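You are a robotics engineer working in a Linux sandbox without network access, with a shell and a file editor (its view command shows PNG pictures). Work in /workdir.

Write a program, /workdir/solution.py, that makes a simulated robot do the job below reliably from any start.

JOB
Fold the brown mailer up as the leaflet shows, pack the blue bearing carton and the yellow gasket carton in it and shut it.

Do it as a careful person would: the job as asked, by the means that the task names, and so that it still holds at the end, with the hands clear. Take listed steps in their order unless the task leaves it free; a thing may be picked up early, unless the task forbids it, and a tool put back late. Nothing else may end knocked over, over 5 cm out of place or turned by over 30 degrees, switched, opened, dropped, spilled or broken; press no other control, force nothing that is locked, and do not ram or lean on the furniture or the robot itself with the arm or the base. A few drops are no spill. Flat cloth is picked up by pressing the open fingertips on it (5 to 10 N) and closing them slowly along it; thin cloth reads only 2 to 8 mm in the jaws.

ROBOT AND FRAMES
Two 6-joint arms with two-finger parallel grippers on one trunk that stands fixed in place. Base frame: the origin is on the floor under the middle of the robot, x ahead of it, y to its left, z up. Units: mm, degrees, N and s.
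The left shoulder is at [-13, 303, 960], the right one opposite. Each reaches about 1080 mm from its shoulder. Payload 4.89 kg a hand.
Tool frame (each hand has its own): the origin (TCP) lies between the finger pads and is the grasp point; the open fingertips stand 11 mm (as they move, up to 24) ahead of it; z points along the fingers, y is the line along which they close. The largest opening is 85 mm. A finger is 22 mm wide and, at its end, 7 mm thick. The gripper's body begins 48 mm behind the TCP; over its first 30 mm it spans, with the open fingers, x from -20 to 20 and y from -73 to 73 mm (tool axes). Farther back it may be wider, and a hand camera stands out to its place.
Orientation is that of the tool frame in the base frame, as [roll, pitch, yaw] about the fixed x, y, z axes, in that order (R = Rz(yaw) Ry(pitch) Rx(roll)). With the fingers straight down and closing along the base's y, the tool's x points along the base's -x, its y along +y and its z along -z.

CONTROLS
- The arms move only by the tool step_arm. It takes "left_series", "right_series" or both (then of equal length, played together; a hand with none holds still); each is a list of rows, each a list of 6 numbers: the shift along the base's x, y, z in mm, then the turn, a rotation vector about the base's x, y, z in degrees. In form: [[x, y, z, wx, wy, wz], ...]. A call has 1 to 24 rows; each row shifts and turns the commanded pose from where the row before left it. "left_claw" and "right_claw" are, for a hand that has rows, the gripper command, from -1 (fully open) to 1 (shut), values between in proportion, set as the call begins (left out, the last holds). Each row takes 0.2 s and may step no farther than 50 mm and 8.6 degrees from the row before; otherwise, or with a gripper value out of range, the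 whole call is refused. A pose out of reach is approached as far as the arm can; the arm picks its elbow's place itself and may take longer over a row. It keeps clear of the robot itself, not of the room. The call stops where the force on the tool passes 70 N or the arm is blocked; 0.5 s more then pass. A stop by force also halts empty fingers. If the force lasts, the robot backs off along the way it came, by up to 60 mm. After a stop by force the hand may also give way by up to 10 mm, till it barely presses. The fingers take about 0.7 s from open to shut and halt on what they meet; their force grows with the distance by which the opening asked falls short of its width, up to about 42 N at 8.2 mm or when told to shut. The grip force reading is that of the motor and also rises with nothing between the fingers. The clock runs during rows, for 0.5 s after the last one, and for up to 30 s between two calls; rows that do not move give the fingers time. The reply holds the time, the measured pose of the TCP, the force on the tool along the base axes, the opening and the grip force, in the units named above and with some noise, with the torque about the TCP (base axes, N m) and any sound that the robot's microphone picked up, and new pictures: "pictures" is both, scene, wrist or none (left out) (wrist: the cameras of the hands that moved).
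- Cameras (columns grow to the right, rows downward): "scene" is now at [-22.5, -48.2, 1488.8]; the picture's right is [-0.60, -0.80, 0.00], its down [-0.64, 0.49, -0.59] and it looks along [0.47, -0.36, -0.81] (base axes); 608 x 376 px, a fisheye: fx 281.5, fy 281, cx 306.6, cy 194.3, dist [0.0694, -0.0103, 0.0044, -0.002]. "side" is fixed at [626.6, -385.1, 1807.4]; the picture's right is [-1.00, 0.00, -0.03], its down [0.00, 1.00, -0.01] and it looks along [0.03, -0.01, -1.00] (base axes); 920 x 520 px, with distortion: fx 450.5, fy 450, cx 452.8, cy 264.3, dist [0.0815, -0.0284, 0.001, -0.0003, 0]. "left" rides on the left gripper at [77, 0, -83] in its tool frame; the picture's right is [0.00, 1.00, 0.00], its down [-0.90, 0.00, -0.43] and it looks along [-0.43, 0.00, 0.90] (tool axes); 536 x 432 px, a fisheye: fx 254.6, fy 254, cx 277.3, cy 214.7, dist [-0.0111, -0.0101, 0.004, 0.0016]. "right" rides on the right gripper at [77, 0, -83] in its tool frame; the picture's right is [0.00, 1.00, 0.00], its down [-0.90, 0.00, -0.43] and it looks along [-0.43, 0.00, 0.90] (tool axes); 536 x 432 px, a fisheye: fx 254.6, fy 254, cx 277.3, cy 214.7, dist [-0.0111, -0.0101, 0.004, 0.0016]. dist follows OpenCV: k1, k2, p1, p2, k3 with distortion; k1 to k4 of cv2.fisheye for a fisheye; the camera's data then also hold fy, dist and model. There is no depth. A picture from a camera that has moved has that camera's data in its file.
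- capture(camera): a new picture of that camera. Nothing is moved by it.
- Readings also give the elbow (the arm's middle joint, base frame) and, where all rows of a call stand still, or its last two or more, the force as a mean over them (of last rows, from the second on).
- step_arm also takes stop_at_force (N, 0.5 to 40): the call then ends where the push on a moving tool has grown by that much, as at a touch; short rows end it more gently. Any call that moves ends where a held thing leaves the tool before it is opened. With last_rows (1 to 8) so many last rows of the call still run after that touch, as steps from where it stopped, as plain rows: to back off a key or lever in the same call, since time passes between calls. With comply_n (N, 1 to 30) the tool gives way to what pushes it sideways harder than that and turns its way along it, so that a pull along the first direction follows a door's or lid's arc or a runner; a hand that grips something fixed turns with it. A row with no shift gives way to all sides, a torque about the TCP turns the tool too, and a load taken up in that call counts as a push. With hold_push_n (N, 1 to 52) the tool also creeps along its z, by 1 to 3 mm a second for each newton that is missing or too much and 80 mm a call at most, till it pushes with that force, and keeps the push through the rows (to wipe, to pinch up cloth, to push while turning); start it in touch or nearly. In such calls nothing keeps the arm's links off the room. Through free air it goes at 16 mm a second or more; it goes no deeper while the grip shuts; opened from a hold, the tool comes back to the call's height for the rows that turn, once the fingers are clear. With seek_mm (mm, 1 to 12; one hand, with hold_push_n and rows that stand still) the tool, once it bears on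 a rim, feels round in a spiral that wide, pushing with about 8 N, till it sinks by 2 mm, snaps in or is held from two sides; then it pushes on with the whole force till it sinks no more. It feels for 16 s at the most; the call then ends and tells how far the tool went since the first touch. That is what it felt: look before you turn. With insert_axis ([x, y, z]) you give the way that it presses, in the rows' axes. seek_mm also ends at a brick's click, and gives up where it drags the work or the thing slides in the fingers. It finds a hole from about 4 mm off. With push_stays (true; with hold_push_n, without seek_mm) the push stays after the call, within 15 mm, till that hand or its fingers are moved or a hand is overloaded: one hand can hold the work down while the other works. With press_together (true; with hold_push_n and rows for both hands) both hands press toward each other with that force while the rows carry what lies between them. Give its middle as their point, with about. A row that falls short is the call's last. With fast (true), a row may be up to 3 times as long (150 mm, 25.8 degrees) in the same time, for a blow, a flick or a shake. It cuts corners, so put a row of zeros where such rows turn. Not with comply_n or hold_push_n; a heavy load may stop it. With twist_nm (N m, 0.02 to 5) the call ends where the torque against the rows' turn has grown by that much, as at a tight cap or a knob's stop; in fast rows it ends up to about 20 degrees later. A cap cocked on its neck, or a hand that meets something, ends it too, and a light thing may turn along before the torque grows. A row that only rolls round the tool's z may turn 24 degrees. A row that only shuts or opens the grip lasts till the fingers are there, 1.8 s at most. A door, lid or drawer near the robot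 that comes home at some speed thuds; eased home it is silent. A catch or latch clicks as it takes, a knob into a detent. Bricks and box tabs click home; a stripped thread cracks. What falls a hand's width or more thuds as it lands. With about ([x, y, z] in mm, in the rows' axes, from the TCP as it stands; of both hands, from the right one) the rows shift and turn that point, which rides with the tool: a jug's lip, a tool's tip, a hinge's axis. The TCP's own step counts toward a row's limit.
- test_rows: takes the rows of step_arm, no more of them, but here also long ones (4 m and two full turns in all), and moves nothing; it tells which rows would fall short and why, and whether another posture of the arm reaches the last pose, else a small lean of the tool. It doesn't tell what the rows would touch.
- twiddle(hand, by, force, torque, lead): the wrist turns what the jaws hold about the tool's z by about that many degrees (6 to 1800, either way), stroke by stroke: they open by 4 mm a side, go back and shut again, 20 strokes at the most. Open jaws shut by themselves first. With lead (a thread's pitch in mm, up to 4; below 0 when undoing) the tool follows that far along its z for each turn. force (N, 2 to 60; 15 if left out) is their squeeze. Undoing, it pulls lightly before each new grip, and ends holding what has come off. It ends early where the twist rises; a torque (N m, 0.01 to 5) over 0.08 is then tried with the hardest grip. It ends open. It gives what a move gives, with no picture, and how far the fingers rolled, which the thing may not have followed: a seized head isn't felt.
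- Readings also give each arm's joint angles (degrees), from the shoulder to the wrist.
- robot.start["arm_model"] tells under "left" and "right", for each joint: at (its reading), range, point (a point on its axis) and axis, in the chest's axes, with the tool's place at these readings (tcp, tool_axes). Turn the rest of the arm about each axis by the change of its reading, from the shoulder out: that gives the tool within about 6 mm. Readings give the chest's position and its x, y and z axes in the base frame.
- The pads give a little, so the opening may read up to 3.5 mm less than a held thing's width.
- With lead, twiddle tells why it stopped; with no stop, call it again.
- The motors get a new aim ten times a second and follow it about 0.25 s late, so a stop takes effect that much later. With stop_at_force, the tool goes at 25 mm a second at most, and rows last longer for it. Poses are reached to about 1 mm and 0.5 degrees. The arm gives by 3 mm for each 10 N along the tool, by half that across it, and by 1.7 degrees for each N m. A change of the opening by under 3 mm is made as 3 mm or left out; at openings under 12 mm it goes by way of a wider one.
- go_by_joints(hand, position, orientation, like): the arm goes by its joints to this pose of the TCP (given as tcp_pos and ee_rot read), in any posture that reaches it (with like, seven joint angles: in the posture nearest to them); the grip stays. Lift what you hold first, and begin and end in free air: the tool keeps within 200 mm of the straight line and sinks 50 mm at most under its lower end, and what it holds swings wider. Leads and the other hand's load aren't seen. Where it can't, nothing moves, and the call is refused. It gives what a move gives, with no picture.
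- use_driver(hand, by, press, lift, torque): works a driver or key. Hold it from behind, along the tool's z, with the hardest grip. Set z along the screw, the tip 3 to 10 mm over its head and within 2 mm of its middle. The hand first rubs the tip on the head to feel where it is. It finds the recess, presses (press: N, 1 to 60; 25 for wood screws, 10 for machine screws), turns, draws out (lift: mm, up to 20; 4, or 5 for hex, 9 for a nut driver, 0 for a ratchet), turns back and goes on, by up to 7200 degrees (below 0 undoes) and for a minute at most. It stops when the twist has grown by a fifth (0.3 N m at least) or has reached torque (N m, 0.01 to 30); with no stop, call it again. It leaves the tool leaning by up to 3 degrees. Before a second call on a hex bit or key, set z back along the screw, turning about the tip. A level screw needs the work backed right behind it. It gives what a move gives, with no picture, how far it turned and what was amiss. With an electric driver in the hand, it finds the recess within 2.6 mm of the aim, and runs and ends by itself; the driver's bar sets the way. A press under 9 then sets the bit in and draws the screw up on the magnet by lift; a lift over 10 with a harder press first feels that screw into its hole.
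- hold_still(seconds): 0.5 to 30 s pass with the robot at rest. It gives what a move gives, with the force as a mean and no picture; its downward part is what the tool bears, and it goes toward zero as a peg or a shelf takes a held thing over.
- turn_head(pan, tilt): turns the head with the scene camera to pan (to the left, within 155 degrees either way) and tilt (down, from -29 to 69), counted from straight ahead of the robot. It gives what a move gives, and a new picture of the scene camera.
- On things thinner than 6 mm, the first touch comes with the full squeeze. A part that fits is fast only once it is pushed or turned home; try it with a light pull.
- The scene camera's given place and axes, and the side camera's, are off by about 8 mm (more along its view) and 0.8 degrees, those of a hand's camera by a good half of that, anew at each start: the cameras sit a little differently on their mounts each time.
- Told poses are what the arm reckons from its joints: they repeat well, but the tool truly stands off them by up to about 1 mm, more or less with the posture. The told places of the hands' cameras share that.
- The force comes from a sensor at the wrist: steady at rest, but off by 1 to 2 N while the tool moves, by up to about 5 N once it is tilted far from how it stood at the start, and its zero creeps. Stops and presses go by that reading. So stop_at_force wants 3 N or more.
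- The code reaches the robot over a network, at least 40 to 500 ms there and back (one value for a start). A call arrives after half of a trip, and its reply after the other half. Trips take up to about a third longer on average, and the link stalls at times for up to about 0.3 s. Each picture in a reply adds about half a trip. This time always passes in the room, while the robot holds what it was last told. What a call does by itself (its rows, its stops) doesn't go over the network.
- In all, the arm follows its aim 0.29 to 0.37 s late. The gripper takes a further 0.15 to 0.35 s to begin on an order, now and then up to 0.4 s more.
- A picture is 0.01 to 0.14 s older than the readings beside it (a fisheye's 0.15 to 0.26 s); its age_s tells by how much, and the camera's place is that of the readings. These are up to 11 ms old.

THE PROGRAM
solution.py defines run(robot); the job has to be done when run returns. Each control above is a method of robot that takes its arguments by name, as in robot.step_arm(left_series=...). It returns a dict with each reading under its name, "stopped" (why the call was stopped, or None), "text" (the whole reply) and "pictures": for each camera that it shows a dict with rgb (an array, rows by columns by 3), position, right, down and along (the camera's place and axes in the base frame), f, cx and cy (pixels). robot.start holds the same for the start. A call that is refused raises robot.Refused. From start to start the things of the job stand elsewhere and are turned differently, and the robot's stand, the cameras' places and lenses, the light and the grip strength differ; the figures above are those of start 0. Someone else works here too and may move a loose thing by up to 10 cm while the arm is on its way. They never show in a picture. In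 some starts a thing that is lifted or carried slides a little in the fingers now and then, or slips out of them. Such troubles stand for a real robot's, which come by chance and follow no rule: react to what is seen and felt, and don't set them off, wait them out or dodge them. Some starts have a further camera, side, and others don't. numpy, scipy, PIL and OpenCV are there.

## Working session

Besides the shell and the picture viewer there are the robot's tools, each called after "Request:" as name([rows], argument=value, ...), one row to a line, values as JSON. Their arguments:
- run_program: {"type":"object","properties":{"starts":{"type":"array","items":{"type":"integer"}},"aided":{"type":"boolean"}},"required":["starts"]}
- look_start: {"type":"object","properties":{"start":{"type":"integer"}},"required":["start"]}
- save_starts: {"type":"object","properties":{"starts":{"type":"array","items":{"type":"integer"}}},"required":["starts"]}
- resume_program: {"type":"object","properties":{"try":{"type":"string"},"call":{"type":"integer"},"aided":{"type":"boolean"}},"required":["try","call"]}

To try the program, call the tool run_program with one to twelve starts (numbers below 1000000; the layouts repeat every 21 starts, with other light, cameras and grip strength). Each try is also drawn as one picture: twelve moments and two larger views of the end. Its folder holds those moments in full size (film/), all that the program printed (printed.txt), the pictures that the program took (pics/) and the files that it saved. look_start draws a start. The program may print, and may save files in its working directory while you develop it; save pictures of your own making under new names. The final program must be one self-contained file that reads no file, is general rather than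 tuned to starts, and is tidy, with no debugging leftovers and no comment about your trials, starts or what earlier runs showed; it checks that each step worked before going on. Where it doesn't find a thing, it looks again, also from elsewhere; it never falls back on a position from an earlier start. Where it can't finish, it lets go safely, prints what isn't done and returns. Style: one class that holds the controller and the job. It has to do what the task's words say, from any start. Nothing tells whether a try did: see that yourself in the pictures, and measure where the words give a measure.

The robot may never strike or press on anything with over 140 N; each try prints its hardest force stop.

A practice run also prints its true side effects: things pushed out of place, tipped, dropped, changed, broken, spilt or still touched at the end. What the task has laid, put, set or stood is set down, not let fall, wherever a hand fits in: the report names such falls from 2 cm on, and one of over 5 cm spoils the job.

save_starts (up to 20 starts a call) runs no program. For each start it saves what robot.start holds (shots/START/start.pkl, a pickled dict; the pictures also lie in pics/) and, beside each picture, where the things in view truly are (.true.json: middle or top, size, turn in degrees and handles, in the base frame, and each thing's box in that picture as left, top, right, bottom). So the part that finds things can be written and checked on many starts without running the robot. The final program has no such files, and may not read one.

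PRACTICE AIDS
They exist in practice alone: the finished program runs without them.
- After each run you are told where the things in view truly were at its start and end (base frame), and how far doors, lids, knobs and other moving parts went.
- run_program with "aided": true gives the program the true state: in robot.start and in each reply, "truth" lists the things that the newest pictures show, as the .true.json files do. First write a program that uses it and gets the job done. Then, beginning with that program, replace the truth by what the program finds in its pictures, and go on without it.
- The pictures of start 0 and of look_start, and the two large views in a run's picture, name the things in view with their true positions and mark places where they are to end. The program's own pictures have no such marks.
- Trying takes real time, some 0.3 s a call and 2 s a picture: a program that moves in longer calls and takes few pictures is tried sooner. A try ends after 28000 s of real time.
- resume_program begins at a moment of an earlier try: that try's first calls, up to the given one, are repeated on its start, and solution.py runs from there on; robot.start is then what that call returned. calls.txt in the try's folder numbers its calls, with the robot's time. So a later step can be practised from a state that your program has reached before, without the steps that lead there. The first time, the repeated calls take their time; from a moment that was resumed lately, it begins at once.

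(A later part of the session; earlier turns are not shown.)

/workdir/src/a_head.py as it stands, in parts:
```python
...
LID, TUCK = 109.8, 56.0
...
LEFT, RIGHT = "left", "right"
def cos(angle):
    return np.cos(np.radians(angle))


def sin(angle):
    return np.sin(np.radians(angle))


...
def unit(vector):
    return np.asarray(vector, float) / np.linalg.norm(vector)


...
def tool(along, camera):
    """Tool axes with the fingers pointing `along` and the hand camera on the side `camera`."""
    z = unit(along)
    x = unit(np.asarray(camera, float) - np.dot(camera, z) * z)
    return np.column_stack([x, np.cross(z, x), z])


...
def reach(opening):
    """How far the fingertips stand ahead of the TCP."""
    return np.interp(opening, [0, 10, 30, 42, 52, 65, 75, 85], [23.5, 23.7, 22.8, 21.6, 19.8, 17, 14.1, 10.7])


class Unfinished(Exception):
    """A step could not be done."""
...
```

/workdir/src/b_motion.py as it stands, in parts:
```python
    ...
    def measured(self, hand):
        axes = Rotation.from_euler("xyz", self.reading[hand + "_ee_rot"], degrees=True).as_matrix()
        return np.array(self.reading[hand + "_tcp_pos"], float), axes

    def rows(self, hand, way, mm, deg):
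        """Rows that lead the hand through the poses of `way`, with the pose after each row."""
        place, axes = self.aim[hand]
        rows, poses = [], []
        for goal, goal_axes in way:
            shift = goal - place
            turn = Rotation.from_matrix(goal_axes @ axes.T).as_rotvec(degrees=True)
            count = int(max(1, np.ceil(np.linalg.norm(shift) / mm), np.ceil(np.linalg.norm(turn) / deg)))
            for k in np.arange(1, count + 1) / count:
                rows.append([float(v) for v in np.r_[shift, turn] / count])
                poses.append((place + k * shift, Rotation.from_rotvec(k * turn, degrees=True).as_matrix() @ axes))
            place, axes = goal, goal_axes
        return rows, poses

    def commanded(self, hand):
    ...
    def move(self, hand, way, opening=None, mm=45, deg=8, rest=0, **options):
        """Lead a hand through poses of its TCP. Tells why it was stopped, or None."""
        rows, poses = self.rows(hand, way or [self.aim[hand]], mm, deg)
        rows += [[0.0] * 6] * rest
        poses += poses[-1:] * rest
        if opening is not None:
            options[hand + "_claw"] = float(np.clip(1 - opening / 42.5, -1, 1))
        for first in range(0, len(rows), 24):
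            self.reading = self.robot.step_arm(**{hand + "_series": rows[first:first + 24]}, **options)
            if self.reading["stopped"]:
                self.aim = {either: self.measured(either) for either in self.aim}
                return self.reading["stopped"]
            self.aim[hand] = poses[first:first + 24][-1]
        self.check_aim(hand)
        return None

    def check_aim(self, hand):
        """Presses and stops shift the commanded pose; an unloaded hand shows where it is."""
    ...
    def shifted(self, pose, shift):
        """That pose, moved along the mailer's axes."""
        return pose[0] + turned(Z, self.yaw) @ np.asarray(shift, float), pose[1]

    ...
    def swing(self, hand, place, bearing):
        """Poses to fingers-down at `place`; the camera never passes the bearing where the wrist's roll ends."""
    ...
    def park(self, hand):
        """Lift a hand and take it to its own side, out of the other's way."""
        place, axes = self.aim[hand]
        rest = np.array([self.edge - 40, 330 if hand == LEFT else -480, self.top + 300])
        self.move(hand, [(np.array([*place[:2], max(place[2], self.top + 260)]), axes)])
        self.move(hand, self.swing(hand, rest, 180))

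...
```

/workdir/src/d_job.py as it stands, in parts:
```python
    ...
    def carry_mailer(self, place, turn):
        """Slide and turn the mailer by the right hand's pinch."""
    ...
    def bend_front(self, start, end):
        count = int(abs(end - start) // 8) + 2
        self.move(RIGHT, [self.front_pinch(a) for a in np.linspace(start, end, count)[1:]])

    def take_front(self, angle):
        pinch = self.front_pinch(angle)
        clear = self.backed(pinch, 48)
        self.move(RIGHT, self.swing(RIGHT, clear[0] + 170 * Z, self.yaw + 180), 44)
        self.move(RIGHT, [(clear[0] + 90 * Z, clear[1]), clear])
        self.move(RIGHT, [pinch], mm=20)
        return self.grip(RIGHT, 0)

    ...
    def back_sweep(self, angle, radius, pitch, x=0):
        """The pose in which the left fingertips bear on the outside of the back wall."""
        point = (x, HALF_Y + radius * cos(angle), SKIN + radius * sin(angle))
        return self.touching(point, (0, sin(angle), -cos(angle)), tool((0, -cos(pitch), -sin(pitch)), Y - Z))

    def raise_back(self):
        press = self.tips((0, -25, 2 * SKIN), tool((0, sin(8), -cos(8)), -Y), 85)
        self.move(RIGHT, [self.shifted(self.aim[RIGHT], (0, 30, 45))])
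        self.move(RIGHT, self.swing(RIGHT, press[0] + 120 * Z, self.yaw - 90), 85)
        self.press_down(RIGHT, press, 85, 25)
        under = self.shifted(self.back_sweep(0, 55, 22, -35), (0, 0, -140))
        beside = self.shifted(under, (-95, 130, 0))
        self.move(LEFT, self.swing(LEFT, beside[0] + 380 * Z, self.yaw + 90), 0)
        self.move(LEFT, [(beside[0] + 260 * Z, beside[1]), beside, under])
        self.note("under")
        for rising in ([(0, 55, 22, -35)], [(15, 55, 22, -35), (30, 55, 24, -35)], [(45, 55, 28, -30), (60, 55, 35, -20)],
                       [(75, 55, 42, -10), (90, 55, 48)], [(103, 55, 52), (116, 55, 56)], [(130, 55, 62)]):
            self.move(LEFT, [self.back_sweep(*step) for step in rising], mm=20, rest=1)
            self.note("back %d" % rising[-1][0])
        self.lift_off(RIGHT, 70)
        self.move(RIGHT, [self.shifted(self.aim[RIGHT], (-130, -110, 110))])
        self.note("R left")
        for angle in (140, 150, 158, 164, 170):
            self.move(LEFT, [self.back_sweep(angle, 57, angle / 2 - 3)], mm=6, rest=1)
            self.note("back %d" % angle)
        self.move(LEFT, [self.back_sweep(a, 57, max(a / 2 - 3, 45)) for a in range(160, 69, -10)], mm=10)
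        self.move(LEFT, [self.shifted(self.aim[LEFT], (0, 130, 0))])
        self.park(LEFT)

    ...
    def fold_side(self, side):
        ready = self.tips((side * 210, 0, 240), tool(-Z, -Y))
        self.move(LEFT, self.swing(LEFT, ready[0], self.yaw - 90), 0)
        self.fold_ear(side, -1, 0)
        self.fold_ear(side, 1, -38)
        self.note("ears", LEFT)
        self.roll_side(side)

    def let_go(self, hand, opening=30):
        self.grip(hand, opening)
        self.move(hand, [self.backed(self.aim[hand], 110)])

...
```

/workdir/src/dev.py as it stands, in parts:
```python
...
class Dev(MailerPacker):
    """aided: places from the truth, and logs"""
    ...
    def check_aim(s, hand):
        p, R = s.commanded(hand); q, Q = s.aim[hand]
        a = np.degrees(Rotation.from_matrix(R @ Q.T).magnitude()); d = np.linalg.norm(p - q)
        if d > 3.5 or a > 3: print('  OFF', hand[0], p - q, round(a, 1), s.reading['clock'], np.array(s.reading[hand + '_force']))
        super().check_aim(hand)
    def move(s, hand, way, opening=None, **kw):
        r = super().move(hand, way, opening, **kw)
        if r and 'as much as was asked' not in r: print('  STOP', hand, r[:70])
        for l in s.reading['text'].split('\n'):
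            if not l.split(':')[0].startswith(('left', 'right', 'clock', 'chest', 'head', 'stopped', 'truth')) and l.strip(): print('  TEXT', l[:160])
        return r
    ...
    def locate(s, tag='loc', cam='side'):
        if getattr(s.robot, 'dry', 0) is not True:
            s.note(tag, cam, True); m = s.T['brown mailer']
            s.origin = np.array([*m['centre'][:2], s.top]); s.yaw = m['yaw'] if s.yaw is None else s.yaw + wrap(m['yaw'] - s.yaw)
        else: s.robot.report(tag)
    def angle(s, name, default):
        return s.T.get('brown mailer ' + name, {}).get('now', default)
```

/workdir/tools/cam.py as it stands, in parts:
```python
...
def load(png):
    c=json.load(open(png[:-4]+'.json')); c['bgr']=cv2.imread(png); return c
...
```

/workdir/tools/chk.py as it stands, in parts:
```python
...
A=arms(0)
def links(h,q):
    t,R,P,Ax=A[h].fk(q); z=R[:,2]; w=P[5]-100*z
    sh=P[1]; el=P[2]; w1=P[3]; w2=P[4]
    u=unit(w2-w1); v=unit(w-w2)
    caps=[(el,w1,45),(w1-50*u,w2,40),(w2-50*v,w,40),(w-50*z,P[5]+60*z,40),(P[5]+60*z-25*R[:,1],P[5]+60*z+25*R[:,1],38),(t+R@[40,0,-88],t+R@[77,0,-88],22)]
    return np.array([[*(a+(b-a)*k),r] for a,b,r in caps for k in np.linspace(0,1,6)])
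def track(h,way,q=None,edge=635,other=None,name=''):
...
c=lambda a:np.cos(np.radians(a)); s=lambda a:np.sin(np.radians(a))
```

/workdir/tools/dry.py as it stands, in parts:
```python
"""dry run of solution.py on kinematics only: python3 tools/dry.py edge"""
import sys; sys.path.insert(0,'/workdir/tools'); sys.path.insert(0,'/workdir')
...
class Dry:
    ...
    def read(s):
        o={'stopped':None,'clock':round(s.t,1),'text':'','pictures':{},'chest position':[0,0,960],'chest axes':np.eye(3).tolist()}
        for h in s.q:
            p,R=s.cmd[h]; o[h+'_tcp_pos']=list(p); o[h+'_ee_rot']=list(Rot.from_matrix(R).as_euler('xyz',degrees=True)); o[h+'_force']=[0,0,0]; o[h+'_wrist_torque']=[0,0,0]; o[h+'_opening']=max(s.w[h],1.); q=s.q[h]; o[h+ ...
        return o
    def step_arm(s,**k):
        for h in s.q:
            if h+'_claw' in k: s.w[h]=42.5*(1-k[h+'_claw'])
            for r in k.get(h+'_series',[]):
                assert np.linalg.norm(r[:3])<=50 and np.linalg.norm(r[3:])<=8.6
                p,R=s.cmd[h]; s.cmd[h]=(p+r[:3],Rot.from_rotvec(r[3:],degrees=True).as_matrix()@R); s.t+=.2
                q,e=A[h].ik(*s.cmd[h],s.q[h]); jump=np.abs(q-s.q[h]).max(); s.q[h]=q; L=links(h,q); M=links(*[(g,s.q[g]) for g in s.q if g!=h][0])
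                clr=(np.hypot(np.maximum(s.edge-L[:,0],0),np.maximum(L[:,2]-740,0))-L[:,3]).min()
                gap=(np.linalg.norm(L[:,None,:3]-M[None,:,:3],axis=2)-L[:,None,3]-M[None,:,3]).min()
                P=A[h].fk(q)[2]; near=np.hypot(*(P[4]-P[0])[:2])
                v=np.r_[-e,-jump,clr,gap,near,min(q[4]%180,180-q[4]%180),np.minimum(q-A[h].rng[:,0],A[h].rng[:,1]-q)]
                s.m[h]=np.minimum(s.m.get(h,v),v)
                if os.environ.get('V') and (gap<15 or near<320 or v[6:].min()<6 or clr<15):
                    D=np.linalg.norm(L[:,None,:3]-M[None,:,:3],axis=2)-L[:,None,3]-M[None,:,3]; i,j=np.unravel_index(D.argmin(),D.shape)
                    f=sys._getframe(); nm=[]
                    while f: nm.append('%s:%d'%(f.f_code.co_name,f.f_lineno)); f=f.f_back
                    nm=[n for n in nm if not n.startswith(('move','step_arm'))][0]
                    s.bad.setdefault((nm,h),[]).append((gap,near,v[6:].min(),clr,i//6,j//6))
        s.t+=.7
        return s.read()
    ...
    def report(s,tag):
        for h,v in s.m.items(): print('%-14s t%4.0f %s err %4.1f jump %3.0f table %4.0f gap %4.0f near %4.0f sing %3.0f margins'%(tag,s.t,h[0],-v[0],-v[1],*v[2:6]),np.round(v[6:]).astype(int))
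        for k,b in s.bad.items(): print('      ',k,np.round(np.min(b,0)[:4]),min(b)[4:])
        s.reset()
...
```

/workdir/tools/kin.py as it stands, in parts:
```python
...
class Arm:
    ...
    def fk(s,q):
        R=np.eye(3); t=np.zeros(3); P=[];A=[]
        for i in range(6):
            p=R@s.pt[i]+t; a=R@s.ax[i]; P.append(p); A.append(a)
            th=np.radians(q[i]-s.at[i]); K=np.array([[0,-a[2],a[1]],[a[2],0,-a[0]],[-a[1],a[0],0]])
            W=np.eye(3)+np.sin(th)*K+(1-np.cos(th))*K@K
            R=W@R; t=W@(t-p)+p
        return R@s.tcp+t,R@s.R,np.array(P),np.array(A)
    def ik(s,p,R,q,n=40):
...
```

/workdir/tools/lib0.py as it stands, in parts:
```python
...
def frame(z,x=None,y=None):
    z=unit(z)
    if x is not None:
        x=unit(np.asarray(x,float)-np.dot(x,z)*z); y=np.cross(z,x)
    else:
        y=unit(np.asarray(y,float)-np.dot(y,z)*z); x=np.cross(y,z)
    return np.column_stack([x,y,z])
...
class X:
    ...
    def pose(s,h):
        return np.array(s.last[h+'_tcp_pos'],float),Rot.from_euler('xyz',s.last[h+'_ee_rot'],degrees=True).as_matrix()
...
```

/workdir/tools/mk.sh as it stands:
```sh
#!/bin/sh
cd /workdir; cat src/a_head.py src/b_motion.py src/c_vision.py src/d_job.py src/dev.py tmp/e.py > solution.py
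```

Request:
resume_program(try="runs/015_start4", call=47, aided=true)

```text
start 4: the program ran to its end; ended at 179 s after 59 calls; force stops 0; side effects: none; picture: runs/025_start4/film.png
truly, at the start (base frame, mm): brown mailer middle [789.0, -264.0, 741.0], turned -86.0 degrees; blue bearing carton middle [809.0, 65.0, 749.0], turned 123.0 degrees; brown mailer inside top [793.0, -263.0, 743.0], turned -86.0 degrees; yellow gasket carton middle [760.0, -614.0, 750.0], turned 70.0 degrees; brown mailer left inner wall middle [777.0, -70.0, 741.0], turned to 0.0 degrees (shut 90.0, open 0.0); brown mailer left front ear middle [695.0, -154.0, 741.0], turned to -0.0 degrees (shut 90.0, open 0.0); brown mailer left wall top middle [779.0, -104.0, 741.0], turned to 0.0 degrees (shut 90.0, open 0.0); brown mailer left outer wall middle [781.0, -139.0, 741.0], turned to -0.0 degrees (shut 90.0, open 0.0); brown mailer right front ear middle [710.0, -384.0, 741.0], turned to -0.0 degrees (shut 90.0, open 0.0); brown mailer front wall middle [701.0, -269.0, 741.0], turned to 0.0 degrees (shut 90.0, open 0.0); brown mailer left back ear middle [868.0, -143.0, 741.0], turned to 0.0 degrees (shut 90.0, open 0.0); brown mailer right inner wall middle [801.0, -457.0, 741.0], turned to 0.0 degrees (shut 90.0, open 0.0); brown mailer right wall top middle [799.0, -423.0, 741.0], turned to 0.0 degrees (shut 90.0, open 0.0); brown mailer right outer wall middle [797.0, -388.0, 741.0], turned to -0.0 degrees (shut 90.0, open 0.0)
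truly, at the end (base frame, mm): brown mailer middle [759.0, -134.0, 742.0], turned 47.0 degrees; blue bearing carton middle [800.0, 235.0, 749.0], turned 90.0 degrees; brown mailer inside top [756.0, -131.0, 743.0], turned 47.0 degrees; yellow gasket carton middle [760.0, -614.0, 750.0], turned 70.0 degrees; brown mailer left front ear middle [739.0, -273.0, 760.0], turned to 1.0 degrees (shut 90.0, open 0.0); brown mailer front wall middle [819.0, -190.0, 761.0], turned to 38.0 degrees (shut 90.0, open 0.0); brown mailer left outer wall middle [674.0, -226.0, 742.0], turned to 0.0 degrees (shut 90.0, open 0.0); brown mailer left wall top middle [650.0, -251.0, 742.0], turned to 0.1 degrees (shut 90.0, open 0.0); brown mailer left inner wall middle [627.0, -276.0, 742.0], turned to -0.0 degrees (shut 90.0, open 0.0); brown mailer left back ear middle [618.0, -159.0, 742.0], turned to 0.6 degrees (shut 90.0, open 0.0); brown mailer right front ear middle [897.0, -105.0, 760.0], turned to 0.1 degrees (shut 90.0, open 0.0); brown mailer back wall middle [695.0, -74.0, 742.0], turned to -0.7 degrees (shut 90.0, open 0.0); brown mailer right outer wall middle [845.0, -43.0, 742.0], turned to 0.2 degrees (shut 90.0, open 0.0); brown mailer left lid wing middle [560.0, -92.0, 744.0], turned to 0.4 degrees (shut 90.0, open 0.0); brown mailer right wall top middle [868.0, -17.0, 742.0], turned to 0.1 degrees (shut 90.0, open 0.0); brown mailer lid middle [632.0, -15.0, 744.0], turned to 3.2 degrees (shut 90.0, open 0.0)
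truly, parts that move: brown mailer left inner wall turns from 90 (shut) to 0 (open) degrees: 0 at the start, 0 to 0.1 on the way, -0 at the end; brown mailer left front ear turns from 90 (shut) to 0 (open) degrees: -0 at the start, -0 to 1.4 on the way, 1 at the end; brown mailer left wall top turns from 90 (shut) to 0 (open) degrees: 0 at the start, 0 to 0.3 on the way, 0.1 at the end; brown mailer left outer wall turns from 90 (shut) to 0 (open) degrees: -0 at the start, -0 to 4.7 on the way, 0 at the end; brown mailer right front ear turns from 90 (shut) to 0 (open) degrees: -0 at the start, -0 to 0.1 on the way, 0.1 at the end; brown mailer front wall turns from 90 (shut) to 0 (open) degrees: 0 at the start, 0 to 98.8 on the way, 38 at the end; brown mailer left back ear turns from 90 (shut) to 0 (open) degrees: 0 at the start, 0 to 0.7 on the way, 0.6 at the end; brown mailer right inner wall turns from 90 (shut) to 0 (open) degrees: 0 at the start, 0 to 0 on the way, -0 at the end
s t76 732 -62 742 y-91 T0  |L 0 0 -0 74.2 |R 1 1 -1 85.1
  OFF r [  2.4   0.8 -12.7] 0.2 87.1 [-3.3 -3.6 19.4]
  OFF r [  3.7   2.6 -13.4] 1.2 89.5 [ 3.8  8.5 18.5]
  STOP right stopped in row 2 (right hand): the held thing left the tool; the comma
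drag t92 714 -119 742 y-88 T0  |L -0 0 -0 74.2 |R -0 0 -1 85.1
  OFF r [-0.7  0.6 -3.6] 1.3 122.0 [ 0.6  1.3 -1.1]
front t122 711 -122 742 y55 T0 fw=46 |L 0 0 -1 74.2 |R 1 0 -1 30.0
  OFF r [ -0.2   2.4 -12.1] 1.2 131.9 [-4.3 -2.2 25.1]
  OFF l [-161.9   -3.7  245.3] 0.1 138.6 [-1.4 -0.7 -3. ]
under t139 711 -122 741 y55 T0 fw=46 |L -1 1 -3 0.0 |R -3 2 25 86.1
  OFF l [-3.1 -3.5  6.6] 1.1 142.2 [-51.4   3.9  31.1]
back 0 t142 736 -126 749 y53 T5 bw=-7 fw=38 low=5 tf=2 |L -26 44 31 0.0 |R 6 -14 26 86.8
back 30 t144 755 -131 741 y53 T0 fw=37 tf=-2 |L -3 13 -3 0.0 |R -1 -5 23 88.1
back 60 t146 764 -136 741 y50 T0 bw=2 fw=38 l=12 tf=9 |L -4 13 -1 0.0 |R -1 -7 22 88.1
back 90 t149 774 -141 741 y46 T0 fw=38 l=19 tf=39 |L -4 7 0 0.0 |R 1 -5 23 88.1
back 116 t151 774 -141 741 y46 T0 bw=3 fw=38 l=18 tf=70 |L -3 4 -0 0.0 |R 0 -5 24 88.1
back 130 t153 774 -140 741 y46 T0 bw=5 fw=38 l=18 tf=84 |L -2 3 -0 0.0 |R -0 -5 24 88.1
  STOP right stopped in row 2 (right hand): the held thing left the tool; the comma
R left t157 797 -153 742 y49 T0 l=4 tf=42 |L -1 1 -1 0.0 |R 0 0 0 85.1
back 140 t159 797 -153 742 y49 T0 fw=38 l=4 tf=42 |L -0 1 -1 0.0 |R 1 0 0 85.1
back 150 t161 797 -153 742 y49 T0 fw=38 l=4 tf=42 |L 0 1 -1 0.0 |R 1 0 0 85.1
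back 158 t164 797 -153 742 y49 T0 fw=38 l=4 tf=42 |L -0 0 -1 0.0 |R 1 -0 0 85.1
back 164 t166 797 -153 742 y49 T0 fw=38 l=4 tf=42 |L 0 1 -1 0.0 |R 0 0 0 85.1
back 170 t168 797 -153 742 y49 T0 fw=38 l=4 tf=42 |L -0 1 -1 0.0 |R 1 -0 0 85.1
back t179 759 -134 742 y47 T0 fw=38 l=3 |L 0 1 -1 0.0 |R 1 1 -1 85.1
```

```bash
cd /workdir; awk 'NR>=60 && NR<=75' runs/025_start4/calls.txt | tr '\n' ';'; cp tmp/e.py tmp/e_full.py; cat > tmp/e.py <<'E'
def run(robot):
    x=Dev(robot,635); x.origin=np.array([711,-122,740.]); x.yaw=55
    under = x.shifted(x.back_sweep(0, 55, 22, -35), (0, 0, -140)); beside = x.shifted(under, (-95, 130, 0))
    print(x.reading['left_tcp_pos'], x.reading['left_joint angles'])
    way=[(beside[0] + 260 * Z, beside[1]), beside, under]
    rows,_=x.rows(LEFT,way,45,8)
    o=robot.test_rows(left_series=rows[:24]); print(list(o)); print(o['text'][:900])
    o=robot.step_arm(left_series=rows[:24]); print(list(o)); print(o['text'][:1300])
E
tools/mk.sh
```

```text
60 103.2 s step_arm;61 105.7 s step_arm;62 108.9 s step_arm;63 110.2 s step_arm;64 115.0 s step_arm;65 117.2 s step_arm;66 120.4 s step_arm;67 122.0 s step_arm;68 122.3 s capture;69 123.8 s step_arm;70 127.8 s step_arm;71 129.3 s step_arm;72 131.9 s step_arm;73 135.4 s step_arm;74 138.6 s step_arm;75 138.9 s capture;
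```

Request:
resume_program(try="runs/025_start4", call=73, aided=false)

```text
start 4: the program ran to its end; ended at 139 s after 2 calls; force stops 0; side effects: spares box is still touched; picture: runs/026_start4/film.png
truly, at the start (base frame, mm): brown mailer middle [789.0, -264.0, 741.0], turned -86.0 degrees; blue bearing carton middle [809.0, 65.0, 749.0], turned 123.0 degrees; brown mailer inside top [793.0, -263.0, 743.0], turned -86.0 degrees; yellow gasket carton middle [760.0, -614.0, 750.0], turned 70.0 degrees; brown mailer left inner wall middle [777.0, -70.0, 741.0], turned to 0.0 degrees (shut 90.0, open 0.0); brown mailer left front ear middle [695.0, -154.0, 741.0], turned to -0.0 degrees (shut 90.0, open 0.0); brown mailer left wall top middle [779.0, -104.0, 741.0], turned to 0.0 degrees (shut 90.0, open 0.0); brown mailer left outer wall middle [781.0, -139.0, 741.0], turned to -0.0 degrees (shut 90.0, open 0.0); brown mailer right front ear middle [710.0, -384.0, 741.0], turned to -0.0 degrees (shut 90.0, open 0.0); brown mailer front wall middle [701.0, -269.0, 741.0], turned to 0.0 degrees (shut 90.0, open 0.0); brown mailer left back ear middle [868.0, -143.0, 741.0], turned to 0.0 degrees (shut 90.0, open 0.0); brown mailer right inner wall middle [801.0, -457.0, 741.0], turned to 0.0 degrees (shut 90.0, open 0.0); brown mailer right wall top middle [799.0, -423.0, 741.0], turned to 0.0 degrees (shut 90.0, open 0.0); brown mailer right outer wall middle [797.0, -388.0, 741.0], turned to -0.0 degrees (shut 90.0, open 0.0)
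truly, at the end (base frame, mm): brown mailer middle [711.0, -122.0, 741.0], turned 55.0 degrees; blue bearing carton middle [800.0, 235.0, 749.0], turned 90.0 degrees; brown mailer inside top [708.0, -120.0, 743.0], turned 55.0 degrees; yellow gasket carton middle [760.0, -614.0, 750.0], turned 70.0 degrees; brown mailer front wall middle [774.0, -167.0, 764.0], turned to 46.5 degrees (shut 90.0, open 0.0); brown mailer back wall middle [639.0, -71.0, 742.0], turned to 0.0 degrees (shut 90.0, open 0.0); brown mailer right front ear middle [840.0, -73.0, 763.0], turned to 0.1 degrees (shut 90.0, open 0.0); brown mailer right outer wall middle [783.0, -20.0, 742.0], turned to 0.0 degrees (shut 90.0, open 0.0); brown mailer left front ear middle [707.0, -261.0, 763.0], turned to 0.1 degrees (shut 90.0, open 0.0); brown mailer left outer wall middle [638.0, -224.0, 742.0], turned to 0.0 degrees (shut 90.0, open 0.0); brown mailer left lid wing middle [507.0, -107.0, 742.0], turned to 0.5 degrees (shut 90.0, open 0.0); brown mailer right back ear middle [707.0, 22.0, 742.0], turned to 0.1 degrees (shut 90.0, open 0.0); brown mailer right wall top middle [803.0, 8.0, 742.0], turned to 0.1 degrees (shut 90.0, open 0.0); brown mailer left back ear middle [574.0, -166.0, 742.0], turned to 0.5 degrees (shut 90.0, open 0.0); brown mailer left wall top middle [618.0, -252.0, 742.0], turned to 0.2 degrees (shut 90.0, open 0.0); brown mailer tuck flap middle [501.0, 27.0, 741.0], turned to 0.0 degrees (shut 90.0, open 0.0)
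truly, parts that move: brown mailer left inner wall turns from 90 (shut) to 0 (open) degrees: 0 at the start, 0 to 0.1 on the way, 0 at the end; brown mailer left front ear turns from 90 (shut) to 0 (open) degrees: -0 at the start, -0 to 0.1 on the way, 0.1 at the end; brown mailer left wall top turns from 90 (shut) to 0 (open) degrees: 0 at the start, 0 to 0.3 on the way, 0.2 at the end; brown mailer left outer wall turns from 90 (shut) to 0 (open) degrees: -0 at the start, -0 to 0.2 on the way, 0 at the end; brown mailer right front ear turns from 90 (shut) to 0 (open) degrees: -0 at the start, -0 to 0.1 on the way, 0.1 at the end; brown mailer front wall turns from 90 (shut) to 0 (open) degrees: 0 at the start, 0 to 98.8 on the way, 46.5 at the end; brown mailer left back ear turns from 90 (shut) to 0 (open) degrees: 0 at the start, 0 to 0.7 on the way, 0.5 at the end; brown mailer right inner wall turns from 90 (shut) to 0 (open) degrees: 0 at the start, 0 to 0 on the way, -0 at the end
[415.9, -75.6, 978.9] [41.7, 18.0, 0.0, 93.4, 111.3, 90.2, 6.6]
['stopped', 'text', 'left hand would fall short', 'pictures']
left hand would fall short: row 10, 11, 12, 13, 14, 15 (row 10: the arm would meet the robot's body; short by 26.0 mm and 0.0 degrees; another posture of the arm reaches the last pose)
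['stopped', 'text', 'clock', 'left_tcp_pos', 'left_ee_rot', 'left_force', 'left_wrist_torque', 'left_opening', 'left_gripper_force', 'left_joint angles', 'left_elbow', 'left hand out of reach, approached as far as the arm can', 'right_tcp_pos', 'right_ee_rot', 'right_force', 'right_still pressing with', 'right_wrist_torque', 'right_opening', 'right_gripper_force', 'right_joint angles', 'right_elbow', "left joints allow a turn about the tool's z of", 'chest position', 'chest axes', 'head pan, tilt', 'pictures']
clock: 138.9
left_tcp_pos: [418.6, -74.6, 840.7]
left_ee_rot: [-179.3, 68.3, 145.5]
left_force: [-2.0, -1.1, -2.6]
left_wrist_torque: [-0.18, -0.32, 0.24]
left_opening: 0.0
left_gripper_force: 19.3
left_joint angles: [45.0, 50.7, 0.0, 127.0, 245.7, 99.1, 4.0]
left_elbow: [288.1, 181.9, 1228.9]
left hand out of reach, approached as far as the arm can: row 10 (row 10: the arm would meet the robot's body; short by 26.0 mm and 0.0 degrees)
right_tcp_pos: [733.0, -135.7, 753.8]
right_ee_rot: [179.7, 6.8, -35.1]
right_force: [-2.9, -1.4, 24.7]
right_still pressing with: 25
right_wrist_torque: [-0.33, -0.07, 0.05]
right_opening: 86.1
right_gripper_force: 0.3
right_joint angles: [10.8, 49.3, 0.0, 77.5, 121.8, 85.3, -134.4]
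right_elbow: [374.9, -353.0, 1237.2]
left joints allow a turn about the tool's z of: [170.0, -170.0]
chest position: [-0.6, 0.0, 960.0]
chest axes: [[1.0, 0.0, 0.0007], [0.0, 1.0, -0.0001], [-0.0007, 0.0001, 1.0]]
head pan, tilt: [-15.2, 42.6]
```

```bash
cd /workdir; cat > tmp/e.py <<'E'
import re
def run(robot):
    x=Dev(robot,635); x.park(LEFT); x.park(RIGHT); out=[]
    for az,pitch in ((-35,22),(0,25),(-35,45),(0,90)):
      R=tool((cos(az)*cos(pitch),sin(az)*cos(pitch),-sin(pitch)),(-cos(az),-sin(az),-1))
      for y in (-150,0,100):
        line=''
        for z in (600,680,740,800,900):
            way=[(np.array([700,y,900.]),R),(np.array([700,y,z*1.]),R)]+[(np.array([xx,y,z*1.]),R) for xx in range(660,230,-20)]
            p,Q=x.aim[LEFT]; rows=[]
            for q,S in way:
                rows.append([float(v) for v in np.r_[q-p,Rotation.from_matrix(S@Q.T).as_rotvec(degrees=True)]]); p,Q=q,S
            t=robot.test_rows(left_series=rows)['text']; m=re.search(r'\(row (\d+): ([^;]*); short by ([\d.]+) mm and ([\d.]+)',t)
            if m:
                k=int(m[1]); xx=way[k-1][0][0]+float(m[3]); why=m[2].split()[-1]; out.append((az,pitch,y,z,xx,m[2])); line+=' %4.0f %-6s'%(xx,why[:6])
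            else: line+='    - '+' '*6
        print(az,pitch,y,line)
    print(set(o[-1] for o in out)); import pickle; pickle.dump(out,open('body.pkl','wb'))
E
tools/mk.sh
```

```text
(no output)
```

Request:
run_program(starts=[4], aided=true)

```text
start 4: the program ran to its end; ended at 27 s after 64 calls; force stops 0; side effects: none; picture: runs/027_start4/film.png
truly, at the start (base frame, mm): brown mailer middle [789.0, -264.0, 741.0], turned -86.0 degrees; blue bearing carton middle [809.0, 65.0, 749.0], turned 123.0 degrees; brown mailer inside top [793.0, -263.0, 743.0], turned -86.0 degrees; yellow gasket carton middle [760.0, -614.0, 750.0], turned 70.0 degrees; brown mailer left inner wall middle [777.0, -70.0, 741.0], turned to 0.0 degrees (shut 90.0, open 0.0); brown mailer left front ear middle [695.0, -154.0, 741.0], turned to -0.0 degrees (shut 90.0, open 0.0); brown mailer left wall top middle [779.0, -104.0, 741.0], turned to 0.0 degrees (shut 90.0, open 0.0); brown mailer left outer wall middle [781.0, -139.0, 741.0], turned to -0.0 degrees (shut 90.0, open 0.0); brown mailer right front ear middle [710.0, -384.0, 741.0], turned to -0.0 degrees (shut 90.0, open 0.0); brown mailer front wall middle [701.0, -269.0, 741.0], turned to 0.0 degrees (shut 90.0, open 0.0); brown mailer left back ear middle [868.0, -143.0, 741.0], turned to 0.0 degrees (shut 90.0, open 0.0); brown mailer right inner wall middle [801.0, -457.0, 741.0], turned to 0.0 degrees (shut 90.0, open 0.0); brown mailer right wall top middle [799.0, -423.0, 741.0], turned to 0.0 degrees (shut 90.0, open 0.0); brown mailer right outer wall middle [797.0, -388.0, 741.0], turned to -0.0 degrees (shut 90.0, open 0.0)
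truly, at the end (base frame, mm): brown mailer middle [789.0, -264.0, 741.0], turned -86.0 degrees; blue bearing carton middle [809.0, 65.0, 749.0], turned 123.0 degrees; brown mailer inside top [793.0, -263.0, 743.0], turned -86.0 degrees; yellow gasket carton middle [760.0, -614.0, 750.0], turned 70.0 degrees; brown mailer right front ear middle [710.0, -384.0, 741.0], turned to -0.0 degrees (shut 90.0, open 0.0); brown mailer right inner wall middle [801.0, -457.0, 741.0], turned to 0.0 degrees (shut 90.0, open 0.0); brown mailer right wall top middle [799.0, -423.0, 741.0], turned to 0.0 degrees (shut 90.0, open 0.0); brown mailer right outer wall middle [797.0, -388.0, 741.0], turned to -0.0 degrees (shut 90.0, open 0.0); brown mailer front wall middle [701.0, -269.0, 741.0], turned to 0.0 degrees (shut 90.0, open 0.0); brown mailer right back ear middle [883.0, -373.0, 741.0], turned to 0.0 degrees (shut 90.0, open 0.0)
truly, parts that move: brown mailer left inner wall turns from 90 (shut) to 0 (open) degrees: 0 at the start, 0 to 0 on the way, 0 at the end; brown mailer left front ear turns from 90 (shut) to 0 (open) degrees: -0 at the start, -0 to -0 on the way, -0 at the end; brown mailer left wall top turns from 90 (shut) to 0 (open) degrees: 0 at the start, 0 to 0 on the way, 0 at the end; brown mailer left outer wall turns from 90 (shut) to 0 (open) degrees: -0 at the start, -0 to -0 on the way, -0 at the end; brown mailer right front ear turns from 90 (shut) to 0 (open) degrees: -0 at the start, -0 to -0 on the way, -0 at the end; brown mailer front wall turns from 90 (shut) to 0 (open) degrees: 0 at the start, 0 to 0 on the way, 0 at the end; brown mailer left back ear turns from 90 (shut) to 0 (open) degrees: 0 at the start, 0 to 0 on the way, 0 at the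 end; brown mailer right inner wall turns from 90 (shut) to 0 (open) degrees: 0 at the start, 0 to 0 on the way, 0 at the end
-35 22 -150   389 body    410 body    413 body    418 body      -       
-35 22 0   390 body    410 body    420 body    425 body      -       
-35 22 100   498 should  491 should  475 should  447 should  370 body  
0 25 -150   431 body    449 body    466 body    465 body    351 body  
0 25 0   431 body    449 body    471 body    473 body    278 body  
0 25 100   431 body    449 body    471 body    475 body      -       
-35 45 -150   371 body    401 body    390 body    274 body      -       
-35 45 0   380 body    419 body    405 body    274 body      -       
-35 45 100   390 body    433 body    413 body    321 body    324 body  
0 90 -150     -         261 body      -           -           -       
0 90 0     -         261 body      -           -           -       
0 90 100     -         261 body      -           -           -       
{"the arm would meet the robot's body", 'joint 4 at its end (1 is at the shoulder)'}
```

```bash
cd /workdir; cat > tmp/bf.py <<'E'
import sys; sys.path.insert(0,'/workdir/tools')
from chk import *
for az,pitch,y,z,xx,why in pickle.load(open('runs/027_start4/body.pkl','rb')):
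    if 'body' not in why or y==-150: continue
    R=frame((c(az)*c(pitch),s(az)*c(pitch),-s(pitch)),x=(-c(az),-s(az),-1)); q=A['left'].at
    for p,Q in(((700,y,900),frame((0,0,-1),x=(-1,0,0))),((700,y,900),R),((700,y,z),R),((xx,y,z),R)): q,e=A['left'].ik(np.array(p,float),Q,q,100)
    L=links('left',q); P=A['left'].fk(q)[2]; d=[np.hypot(np.maximum(L[:,0]-b,0),np.maximum(L[:,2]-h,0))-L[:,3] for b,h in((155,780),(155,860),(155,900))]
    print(az,pitch,y,z,round(xx),[(round(k.min()),int(k.argmin())//6) for k in d],np.round(P[3]),np.round(P[4]),np.round(P[5]-100*R[:,2]))
E
python3 tmp/bf.py
```

```text
-35 22 0 600 390 [(-33, 2), (-33, 2), (-33, 2)] [257. 251. 598.] [177. 152. 598.] [206. 129. 691.]
-35 22 0 680 410 [(-14, 2), (-14, 2), (-14, 2)] [272. 253. 678.] [196. 151. 678.] [226. 129. 771.]
-35 22 0 740 420 [(-4, 2), (-4, 2), (-4, 2)] [280. 254. 738.] [206. 151. 738.] [236. 129. 831.]
-35 22 0 800 425 [(0, 2), (0, 2), (0, 2)] [284. 254. 798.] [211. 150. 798.] [241. 129. 891.]
-35 22 100 900 370 [(32, 2), (-40, 2), (-40, 1)] [195. 361. 898.] [150. 242. 898.] [186. 229. 991.]
0 25 0 600 431 [(-39, 2), (-39, 2), (-39, 2)] [276. 126. 623.] [175.  49. 623.] [212.  -0. 702.]
0 25 0 680 449 [(-22, 2), (-22, 2), (-22, 2)] [291. 126. 702.] [192.  46. 702.] [230.  -0. 782.]
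0 25 0 740 471 [(0, 2), (0, 2), (0, 2)] [309. 127. 761.] [214.  43. 761.] [252.  -0. 842.]
0 25 0 800 473 [(1, 2), (1, 2), (1, 2)] [310. 127. 820.] [215.  43. 820.] [254.  -0. 902.]
0 25 0 900 278 [(66, 5), (-9, 5), (-22, 2)] [153. 119. 946.] [ 32.  79. 946.] [  59.   -0. 1002.]
0 25 100 600 431 [(-40, 2), (-40, 2), (-40, 2)] [258. 230. 618.] [172. 136. 618.] [212. 100. 702.]
0 25 100 680 449 [(-25, 2), (-25, 2), (-25, 2)] [272. 231. 697.] [190. 134. 697.] [230. 100. 782.]
0 25 100 740 471 [(-4, 2), (-4, 2), (-4, 2)] [290. 231. 756.] [212. 131. 756.] [252. 100. 842.]
0 25 100 800 475 [(0, 2), (0, 2), (0, 2)] [293. 232. 816.] [215. 131. 816.] [256. 100. 902.]
-35 45 0 600 380 [(-37, 2), (-37, 2), (-37, 2)] [266. 241. 701.] [185. 143. 701.] [240.  98. 771.]
-35 45 0 680 419 [(-2, 2), (-2, 2), (-2, 2)] [295. 243. 780.] [221. 139. 780.] [279.  98. 851.]
-35 45 0 740 405 [(-5, 2), (-15, 2), (-15, 2)] [285. 242. 840.] [208. 141. 840.] [265.  98. 911.]
-35 45 0 800 274 [(14, 5), (-32, 2), (-40, 2)] [192. 232. 902.] [ 90. 156. 902.] [134.  98. 971.]
-35 45 100 600 390 [(-40, 2), (-40, 2), (-40, 2)] [231. 343. 701.] [183. 225. 701.] [250. 198. 771.]
-35 45 100 680 433 [(-4, 2), (-4, 2), (-4, 2)] [266. 342. 782.] [225. 222. 782.] [293. 198. 851.]
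-35 45 100 740 413 [(-8, 2), (-23, 2), (-23, 2)] [250. 342. 842.] [205. 223. 842.] [273. 198. 911.]
-35 45 100 800 321 [(45, 2), (-35, 2), (-40, 2)] [181. 344. 901.] [119. 233. 901.] [181. 198. 971.]
-35 45 100 900 324 [(125, 5), (65, 2), (25, 2)] [ 183.  344. 1001.] [ 122.  233. 1001.] [ 184.  198. 1071.]
0 90 0 680 261 [(7, 5), (7, 5), (-17, 2)] [288. 159. 922.] [194.  74. 922.] [261.  -0. 922.]
0 90 100 680 261 [(7, 5), (7, 5), (-18, 2)] [258. 262. 922.] [181. 160. 922.] [261. 100. 922.]
```

```bash
cd /workdir; python3 - <<'E'
s=open('tools/dry.py').read()
s=s.replace("near=np.hypot(*(P[4]-P[0])[:2])","near=(np.hypot(np.maximum(L[:,0]-160,0),np.maximum(L[:,2]-835,0))-L[:,3]).min()").replace("near<320","near<12").replace("near %4.0f","body %4.0f")
open('tools/dry.py','w').write(s)
s=open('src/b_motion.py').read()
s=s.replace('''            if self.reading["stopped"]:
                self.aim = {either: self.measured(either) for either in self.aim}
                return self.reading["stopped"]
''','''            if self.reading["stopped"]:
                self.aim = {either: self.measured(either) for either in self.aim}
                return self.reading["stopped"]
            short = [text for key, text in self.reading.items() if "out of reach" in key]
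            if short:
                self.aim[hand] = self.measured(hand)
                raise Unfinished(f"the {hand} hand fell short: {short[0]}")
''')
open('src/b_motion.py','w').write(s)
s=open('src/d_job.py').read()
s=s.replace("self.shifted(under, (-95, 130, 0))","self.shifted(under, (-168, -12, 0))")
open('src/d_job.py','w').write(s)
s=open('src/dev.py').read()
a=s.index("        for l in s.reading['text']"); b=s.index("        return r\n")
s=s[:a]+"""        for k, v in s.reading.items():
            if not k.startswith(('left_', 'right_', 'clock', 'chest', 'head', 'stopped', 'truth', 'text', 'pictures')) and 'joints allow' not in k: print('  KEY', k[:60], str(v)[:100])
"""+s[b:]
s=s.replace("if d > 3.5 or a > 3: print","if (d > 3.5 or a > 3) and not s.pushing: print").replace("        r = super().move(hand, way, opening, **kw)\n","        s.pushing = 'hold_push_n' in kw\n        r = super().move(hand, way, opening, **kw)\n")
open('src/dev.py','w').write(s)
E
cp tmp/e_full.py tmp/e.py; tools/mk.sh; V=1 python3 tools/dry.py 585 690 | grep -v "^turned\|^drag\|^free\|^took"
cat > tmp/e.py <<'E'
def run(robot):
    x=Dev(robot,635); x.locate('s')
    x.raise_back(); x.locate('back')
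    if x.angle('back wall',90)<75: return
    a=x.angle('front wall',50); x.take_front(a); x.bend_front(a,91); x.locate('took')
    x.carry_mailer((x.edge+80,x.work_y),150-x.yaw); x.locate('turned')
    x.fold_side(1); x.locate('right side')
    x.let_go(RIGHT); x.let_go(LEFT); x.park(LEFT); x.locate('free')
E
tools/mk.sh
```

```text
== edge 585
front          t  36 r err  0.0 jump  14 table   48 gap  196 body   12 sing  23 margins [121  43  42  39  13  44]
       ('take_front:236', 'right') [301.  12.  19. 177.] (np.int64(5), np.int64(4))
back           t  80 r err  0.0 jump   6 table   60 gap   45 body  402 sing  53 margins [157  68  68 147  80  27]
back           t  80 l err  0.0 jump  14 table   63 gap   41 body   23 sing  74 margins [116  25  30  22  64 162]
right side     t 149 l err  0.0 jump  15 table   48 gap   34 body  -13 sing  41 margins [111  41  26  12  31  73]
       ('fold_ear:295', 'left') [260.   3.  32. 166.] (np.int64(4), np.int64(2))
       ('roll_side:315', 'left') [293. -13.  12. 162.] (np.int64(4), np.int64(2))
       ('roll_side:320', 'left') [324.  12.  19. 140.] (np.int64(4), np.int64(4))
left side      t 231 l err  0.0 jump  14 table   21 gap   25 body  -13 sing  43 margins [118  41  26  12  50  68]
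       ('fold_ear:295', 'left') [198.   6.  50. 172.] (np.int64(4), np.int64(2))
       ('roll_side:315', 'left') [277. -13.  12. 171.] (np.int64(4), np.int64(2))
       ('roll_side:320', 'left') [303.  12.  19. 152.] (np.int64(4), np.int64(4))
== edge 690
front          t  36 r err  0.0 jump  13 table   48 gap  196 body  118 sing  30 margins [129  41  47  43  20  52]
back           t  80 r err  0.0 jump   6 table   60 gap   45 body  387 sing  52 margins [159  52  36 138  80  27]
back           t  80 l err  0.0 jump  15 table   63 gap   35 body  126 sing  80 margins [125  24  42  33  71 165]
right side     t 149 l err  0.0 jump  14 table   48 gap   31 body   87 sing  46 margins [119  43  36  24  36  70]
       ('take_side:343', 'right') [441. 344.   2. 198.] (np.int64(4), np.int64(4))
left side      t 231 l err  0.0 jump  14 table   21 gap   23 body   87 sing  42 margins [126  43  36  24  55  75]
```

Request:
resume_program(try="runs/025_start4", call=67, aided=true)

```text
start 4: the program crashed; ended at 137 s after 6 calls; force stops 0; side effects: spares box is still touched; picture: runs/028_start4/film.png
truly, at the start (base frame, mm): brown mailer middle [789.0, -264.0, 741.0], turned -86.0 degrees; blue bearing carton middle [809.0, 65.0, 749.0], turned 123.0 degrees; brown mailer inside top [793.0, -263.0, 743.0], turned -86.0 degrees; yellow gasket carton middle [760.0, -614.0, 750.0], turned 70.0 degrees; brown mailer left inner wall middle [777.0, -70.0, 741.0], turned to 0.0 degrees (shut 90.0, open 0.0); brown mailer left front ear middle [695.0, -154.0, 741.0], turned to -0.0 degrees (shut 90.0, open 0.0); brown mailer left wall top middle [779.0, -104.0, 741.0], turned to 0.0 degrees (shut 90.0, open 0.0); brown mailer left outer wall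 middle [781.0, -139.0, 741.0], turned to -0.0 degrees (shut 90.0, open 0.0); brown mailer right front ear middle [710.0, -384.0, 741.0], turned to -0.0 degrees (shut 90.0, open 0.0); brown mailer front wall middle [701.0, -269.0, 741.0], turned to 0.0 degrees (shut 90.0, open 0.0); brown mailer left back ear middle [868.0, -143.0, 741.0], turned to 0.0 degrees (shut 90.0, open 0.0); brown mailer right inner wall middle [801.0, -457.0, 741.0], turned to 0.0 degrees (shut 90.0, open 0.0); brown mailer right wall top middle [799.0, -423.0, 741.0], turned to 0.0 degrees (shut 90.0, open 0.0); brown mailer right outer wall middle [797.0, -388.0, 741.0], turned to -0.0 degrees (shut 90.0, open 0.0)
truly, at the end (base frame, mm): brown mailer middle [711.0, -122.0, 741.0], turned 55.0 degrees; blue bearing carton middle [800.0, 235.0, 749.0], turned 90.0 degrees; brown mailer inside top [708.0, -120.0, 743.0], turned 55.0 degrees; yellow gasket carton middle [760.0, -614.0, 750.0], turned 70.0 degrees; brown mailer front wall middle [774.0, -167.0, 764.0], turned to 46.5 degrees (shut 90.0, open 0.0); brown mailer back wall middle [639.0, -71.0, 742.0], turned to 0.0 degrees (shut 90.0, open 0.0); brown mailer right front ear middle [840.0, -73.0, 763.0], turned to 0.1 degrees (shut 90.0, open 0.0); brown mailer right outer wall middle [783.0, -20.0, 741.0], turned to 0.0 degrees (shut 90.0, open 0.0); brown mailer left front ear middle [707.0, -261.0, 763.0], turned to 0.1 degrees (shut 90.0, open 0.0); brown mailer left outer wall middle [638.0, -224.0, 742.0], turned to 0.0 degrees (shut 90.0, open 0.0); brown mailer right back ear middle [707.0, 22.0, 742.0], turned to 0.1 degrees (shut 90.0, open 0.0); brown mailer right wall top middle [803.0, 8.0, 742.0], turned to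 0.1 degrees (shut 90.0, open 0.0); brown mailer left back ear middle [574.0, -166.0, 742.0], turned to 0.5 degrees (shut 90.0, open 0.0); brown mailer left wall top middle [618.0, -252.0, 742.0], turned to 0.2 degrees (shut 90.0, open 0.0); brown mailer right inner wall middle [823.0, 36.0, 742.0], turned to -0.0 degrees (shut 90.0, open 0.0); brown mailer left inner wall middle [598.0, -280.0, 742.0], turned to 0.0 degrees (shut 90.0, open 0.0)
truly, parts that move: brown mailer left inner wall turns from 90 (shut) to 0 (open) degrees: 0 at the start, 0 to 0.1 on the way, 0 at the end; brown mailer left front ear turns from 90 (shut) to 0 (open) degrees: -0 at the start, -0 to 0.1 on the way, 0.1 at the end; brown mailer left wall top turns from 90 (shut) to 0 (open) degrees: 0 at the start, 0 to 0.3 on the way, 0.2 at the end; brown mailer left outer wall turns from 90 (shut) to 0 (open) degrees: -0 at the start, -0 to 0.2 on the way, 0 at the end; brown mailer right front ear turns from 90 (shut) to 0 (open) degrees: -0 at the start, -0 to 0.1 on the way, 0.1 at the end; brown mailer front wall turns from 90 (shut) to 0 (open) degrees: 0 at the start, 0 to 98.8 on the way, 46.5 at the end; brown mailer left back ear turns from 90 (shut) to 0 (open) degrees: 0 at the start, 0 to 0.7 on the way, 0.5 at the end; brown mailer right inner wall turns from 90 (shut) to 0 (open) degrees: 0 at the start, 0 to 0 on the way, -0 at the end
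s t122 711 -122 742 y55 T0 fw=46 |L -0 0 -1 74.2 |R 1 1 -1 30.0
Traceback (most recent call last):
  File "solution.py", line 385, in run
    x.raise_back(); x.locate('back')
    ~~~~~~~~~~~~^^
  File "solution.py", line 267, in raise_back
    self.move(LEFT, self.swing(LEFT, beside[0] + 380 * Z, self.yaw + 90), 0)
    ~~~~~~~~~^^^^^^^^^^^^^^^^^^^^^^^^^^^^^^^^^^^^^^^^^^^^^^^^^^^^^^^^^^^^^^^
  File "solution.py", line 365, in move
    r = super().move(hand, way, opening, **kw)
  File "solution.py", line 113, in move
    raise Unfinished(f"the {hand} hand fell short: {short[0]}")
<run_path>.Unfinished: the left hand fell short: row 15 (row 15: the arm would meet the other arm; short by 22.0 mm and 1.0 degrees)
```

```bash
cd /workdir; python3 - <<'E'
s=open('tools/chk.py').read()
s=s.replace("(t+R@[40,0,-88],t+R@[77,0,-88],22)]","(t+R@[40,0,-88],t+R@[77,0,-88],22),(sh+50*unit(sh-P[0]),el+50*unit(sh-P[0]),65),(el-130*unit(sh-P[0])*0,el+(P[0]-sh)*1.0,65)]")
s=s.replace("caps=[(el,w1,45),","off=unit(sh-P[0]); fa=el+off*(np.dot(w1-el,off)); caps=[(fa,w1,58),").replace("np.linspace(0,1,6)","np.linspace(0,1,10)")
open('tools/chk.py','w').write(s)
s=open('tools/dry.py').read().replace("i//6,j//6","i//10,j//10").replace("near=(np.hypot(np.maximum(L[:,0]-160,0),np.maximum(L[:,2]-835,0))-L[:,3]).min()","near=(np.hypot(np.maximum(L[:60,0]-160,0),np.maximum(L[:60,2]-835,0))-L[:60,3]).min()").replace("gap<15","gap<25")
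open('tools/dry.py','w').write(s)
E
cp tmp/e.py tmp/e_part.py; cp tmp/e_full.py tmp/e.py; tools/mk.sh; V=1 python3 tools/dry.py 635 | grep -A3 "^back"
python3 - <<'E'
import sys; sys.path.insert(0,'/workdir/tools')
from chk import *
np.set_printoptions(precision=0,suppress=True)
q=np.array([10.8, 49.3, 77.5, 121.8, 85.3, -134.4]); t,R,P,Ax=A['right'].fk(q); print(P)
E
python3 - <<'E'
s=open('/workdir/src/d_job.py').read()
s=s.replace("""        self.move(LEFT, self.swing(LEFT, beside[0] + 380 * Z, self.yaw + 90), 0)
        self.move(LEFT, [(beside[0] + 260 * Z, beside[1]), beside, under])""","""        self.move(LEFT, self.swing(LEFT, self.shifted(under, (40, 70, 400))[0], self.yaw + 90), 0)
        self.move(LEFT, [self.shifted(under, (-30, 20, 270)), (beside[0] + 230 * Z, beside[1]), beside, under])""")
open('/workdir/src/d_job.py','w').write(s)
E
tools/mk.sh; V=1 python3 tools/dry.py 585 690 | grep -A3 "^back"; cp tmp/e_part.py tmp/e.py; tools/mk.sh
```

```text
back           t  80 r err  0.0 jump   6 table   60 gap   45 body  394 sing  53 margins [158  62  55 147  80  27]
back           t  80 l err  0.0 jump  14 table   63 gap   24 body   73 sing  78 margins [121  25  35  27  68 165]
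       ('raise_back:267', 'left') [ 24. 334.  59. 307.] (np.int64(3), np.int64(0))
took           t  91 r err  0.0 jump  10 table   52 gap  335 body  357 sing  53 margins [161  60  61 120  80  35]
turned         t  94 r err  0.0 jump   7 table   94 gap  335 body  369 sing  69 margins [160  52  45 125  94  33]
[[  60. -420.  960.]
 [  34. -284.  960.]
 [ 375. -353. 1237.]
 [ 684. -294. 1002.]
 [ 660. -169. 1002.]
 [ 748. -144.  894.]]
back           t  80 r err  0.0 jump   6 table   60 gap   45 body  389 sing  53 margins [157  68  68 147  80  27]
back           t  80 l err  0.0 jump  15 table   63 gap   44 body   23 sing  74 margins [116  25  30  22  64 168]
took           t  90 r err  0.0 jump  10 table   52 gap  335 body  312 sing  53 margins [160  65  54 116  80  35]
turned         t  94 r err  0.0 jump   7 table   94 gap  335 body  329 sing  69 margins [160  59  57 120  94  33]
right side     t 149 l err  0.0 jump  15 table   48 gap    5 body  -13 sing  41 margins [111  41  26  12  31  73]
--
back           t  80 r err  0.0 jump   6 table   60 gap   45 body  374 sing  52 margins [159  52  36 138  80  27]
back           t  80 l err  0.0 jump  14 table   63 gap   44 body  126 sing  80 margins [125  24  42  33  71 165]
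took           t  90 r err  0.0 jump  11 table   52 gap  335 body  374 sing  53 margins [162  53  44 126  80  35]
turned         t  94 r err  0.0 jump   7 table   94 gap  335 body  334 sing  69 margins [161  40  20 130  94  32]
right side     t 149 l err  0.0 jump  14 table   48 gap   12 body   87 sing  46 margins [119  43  36  24  36  70]
```

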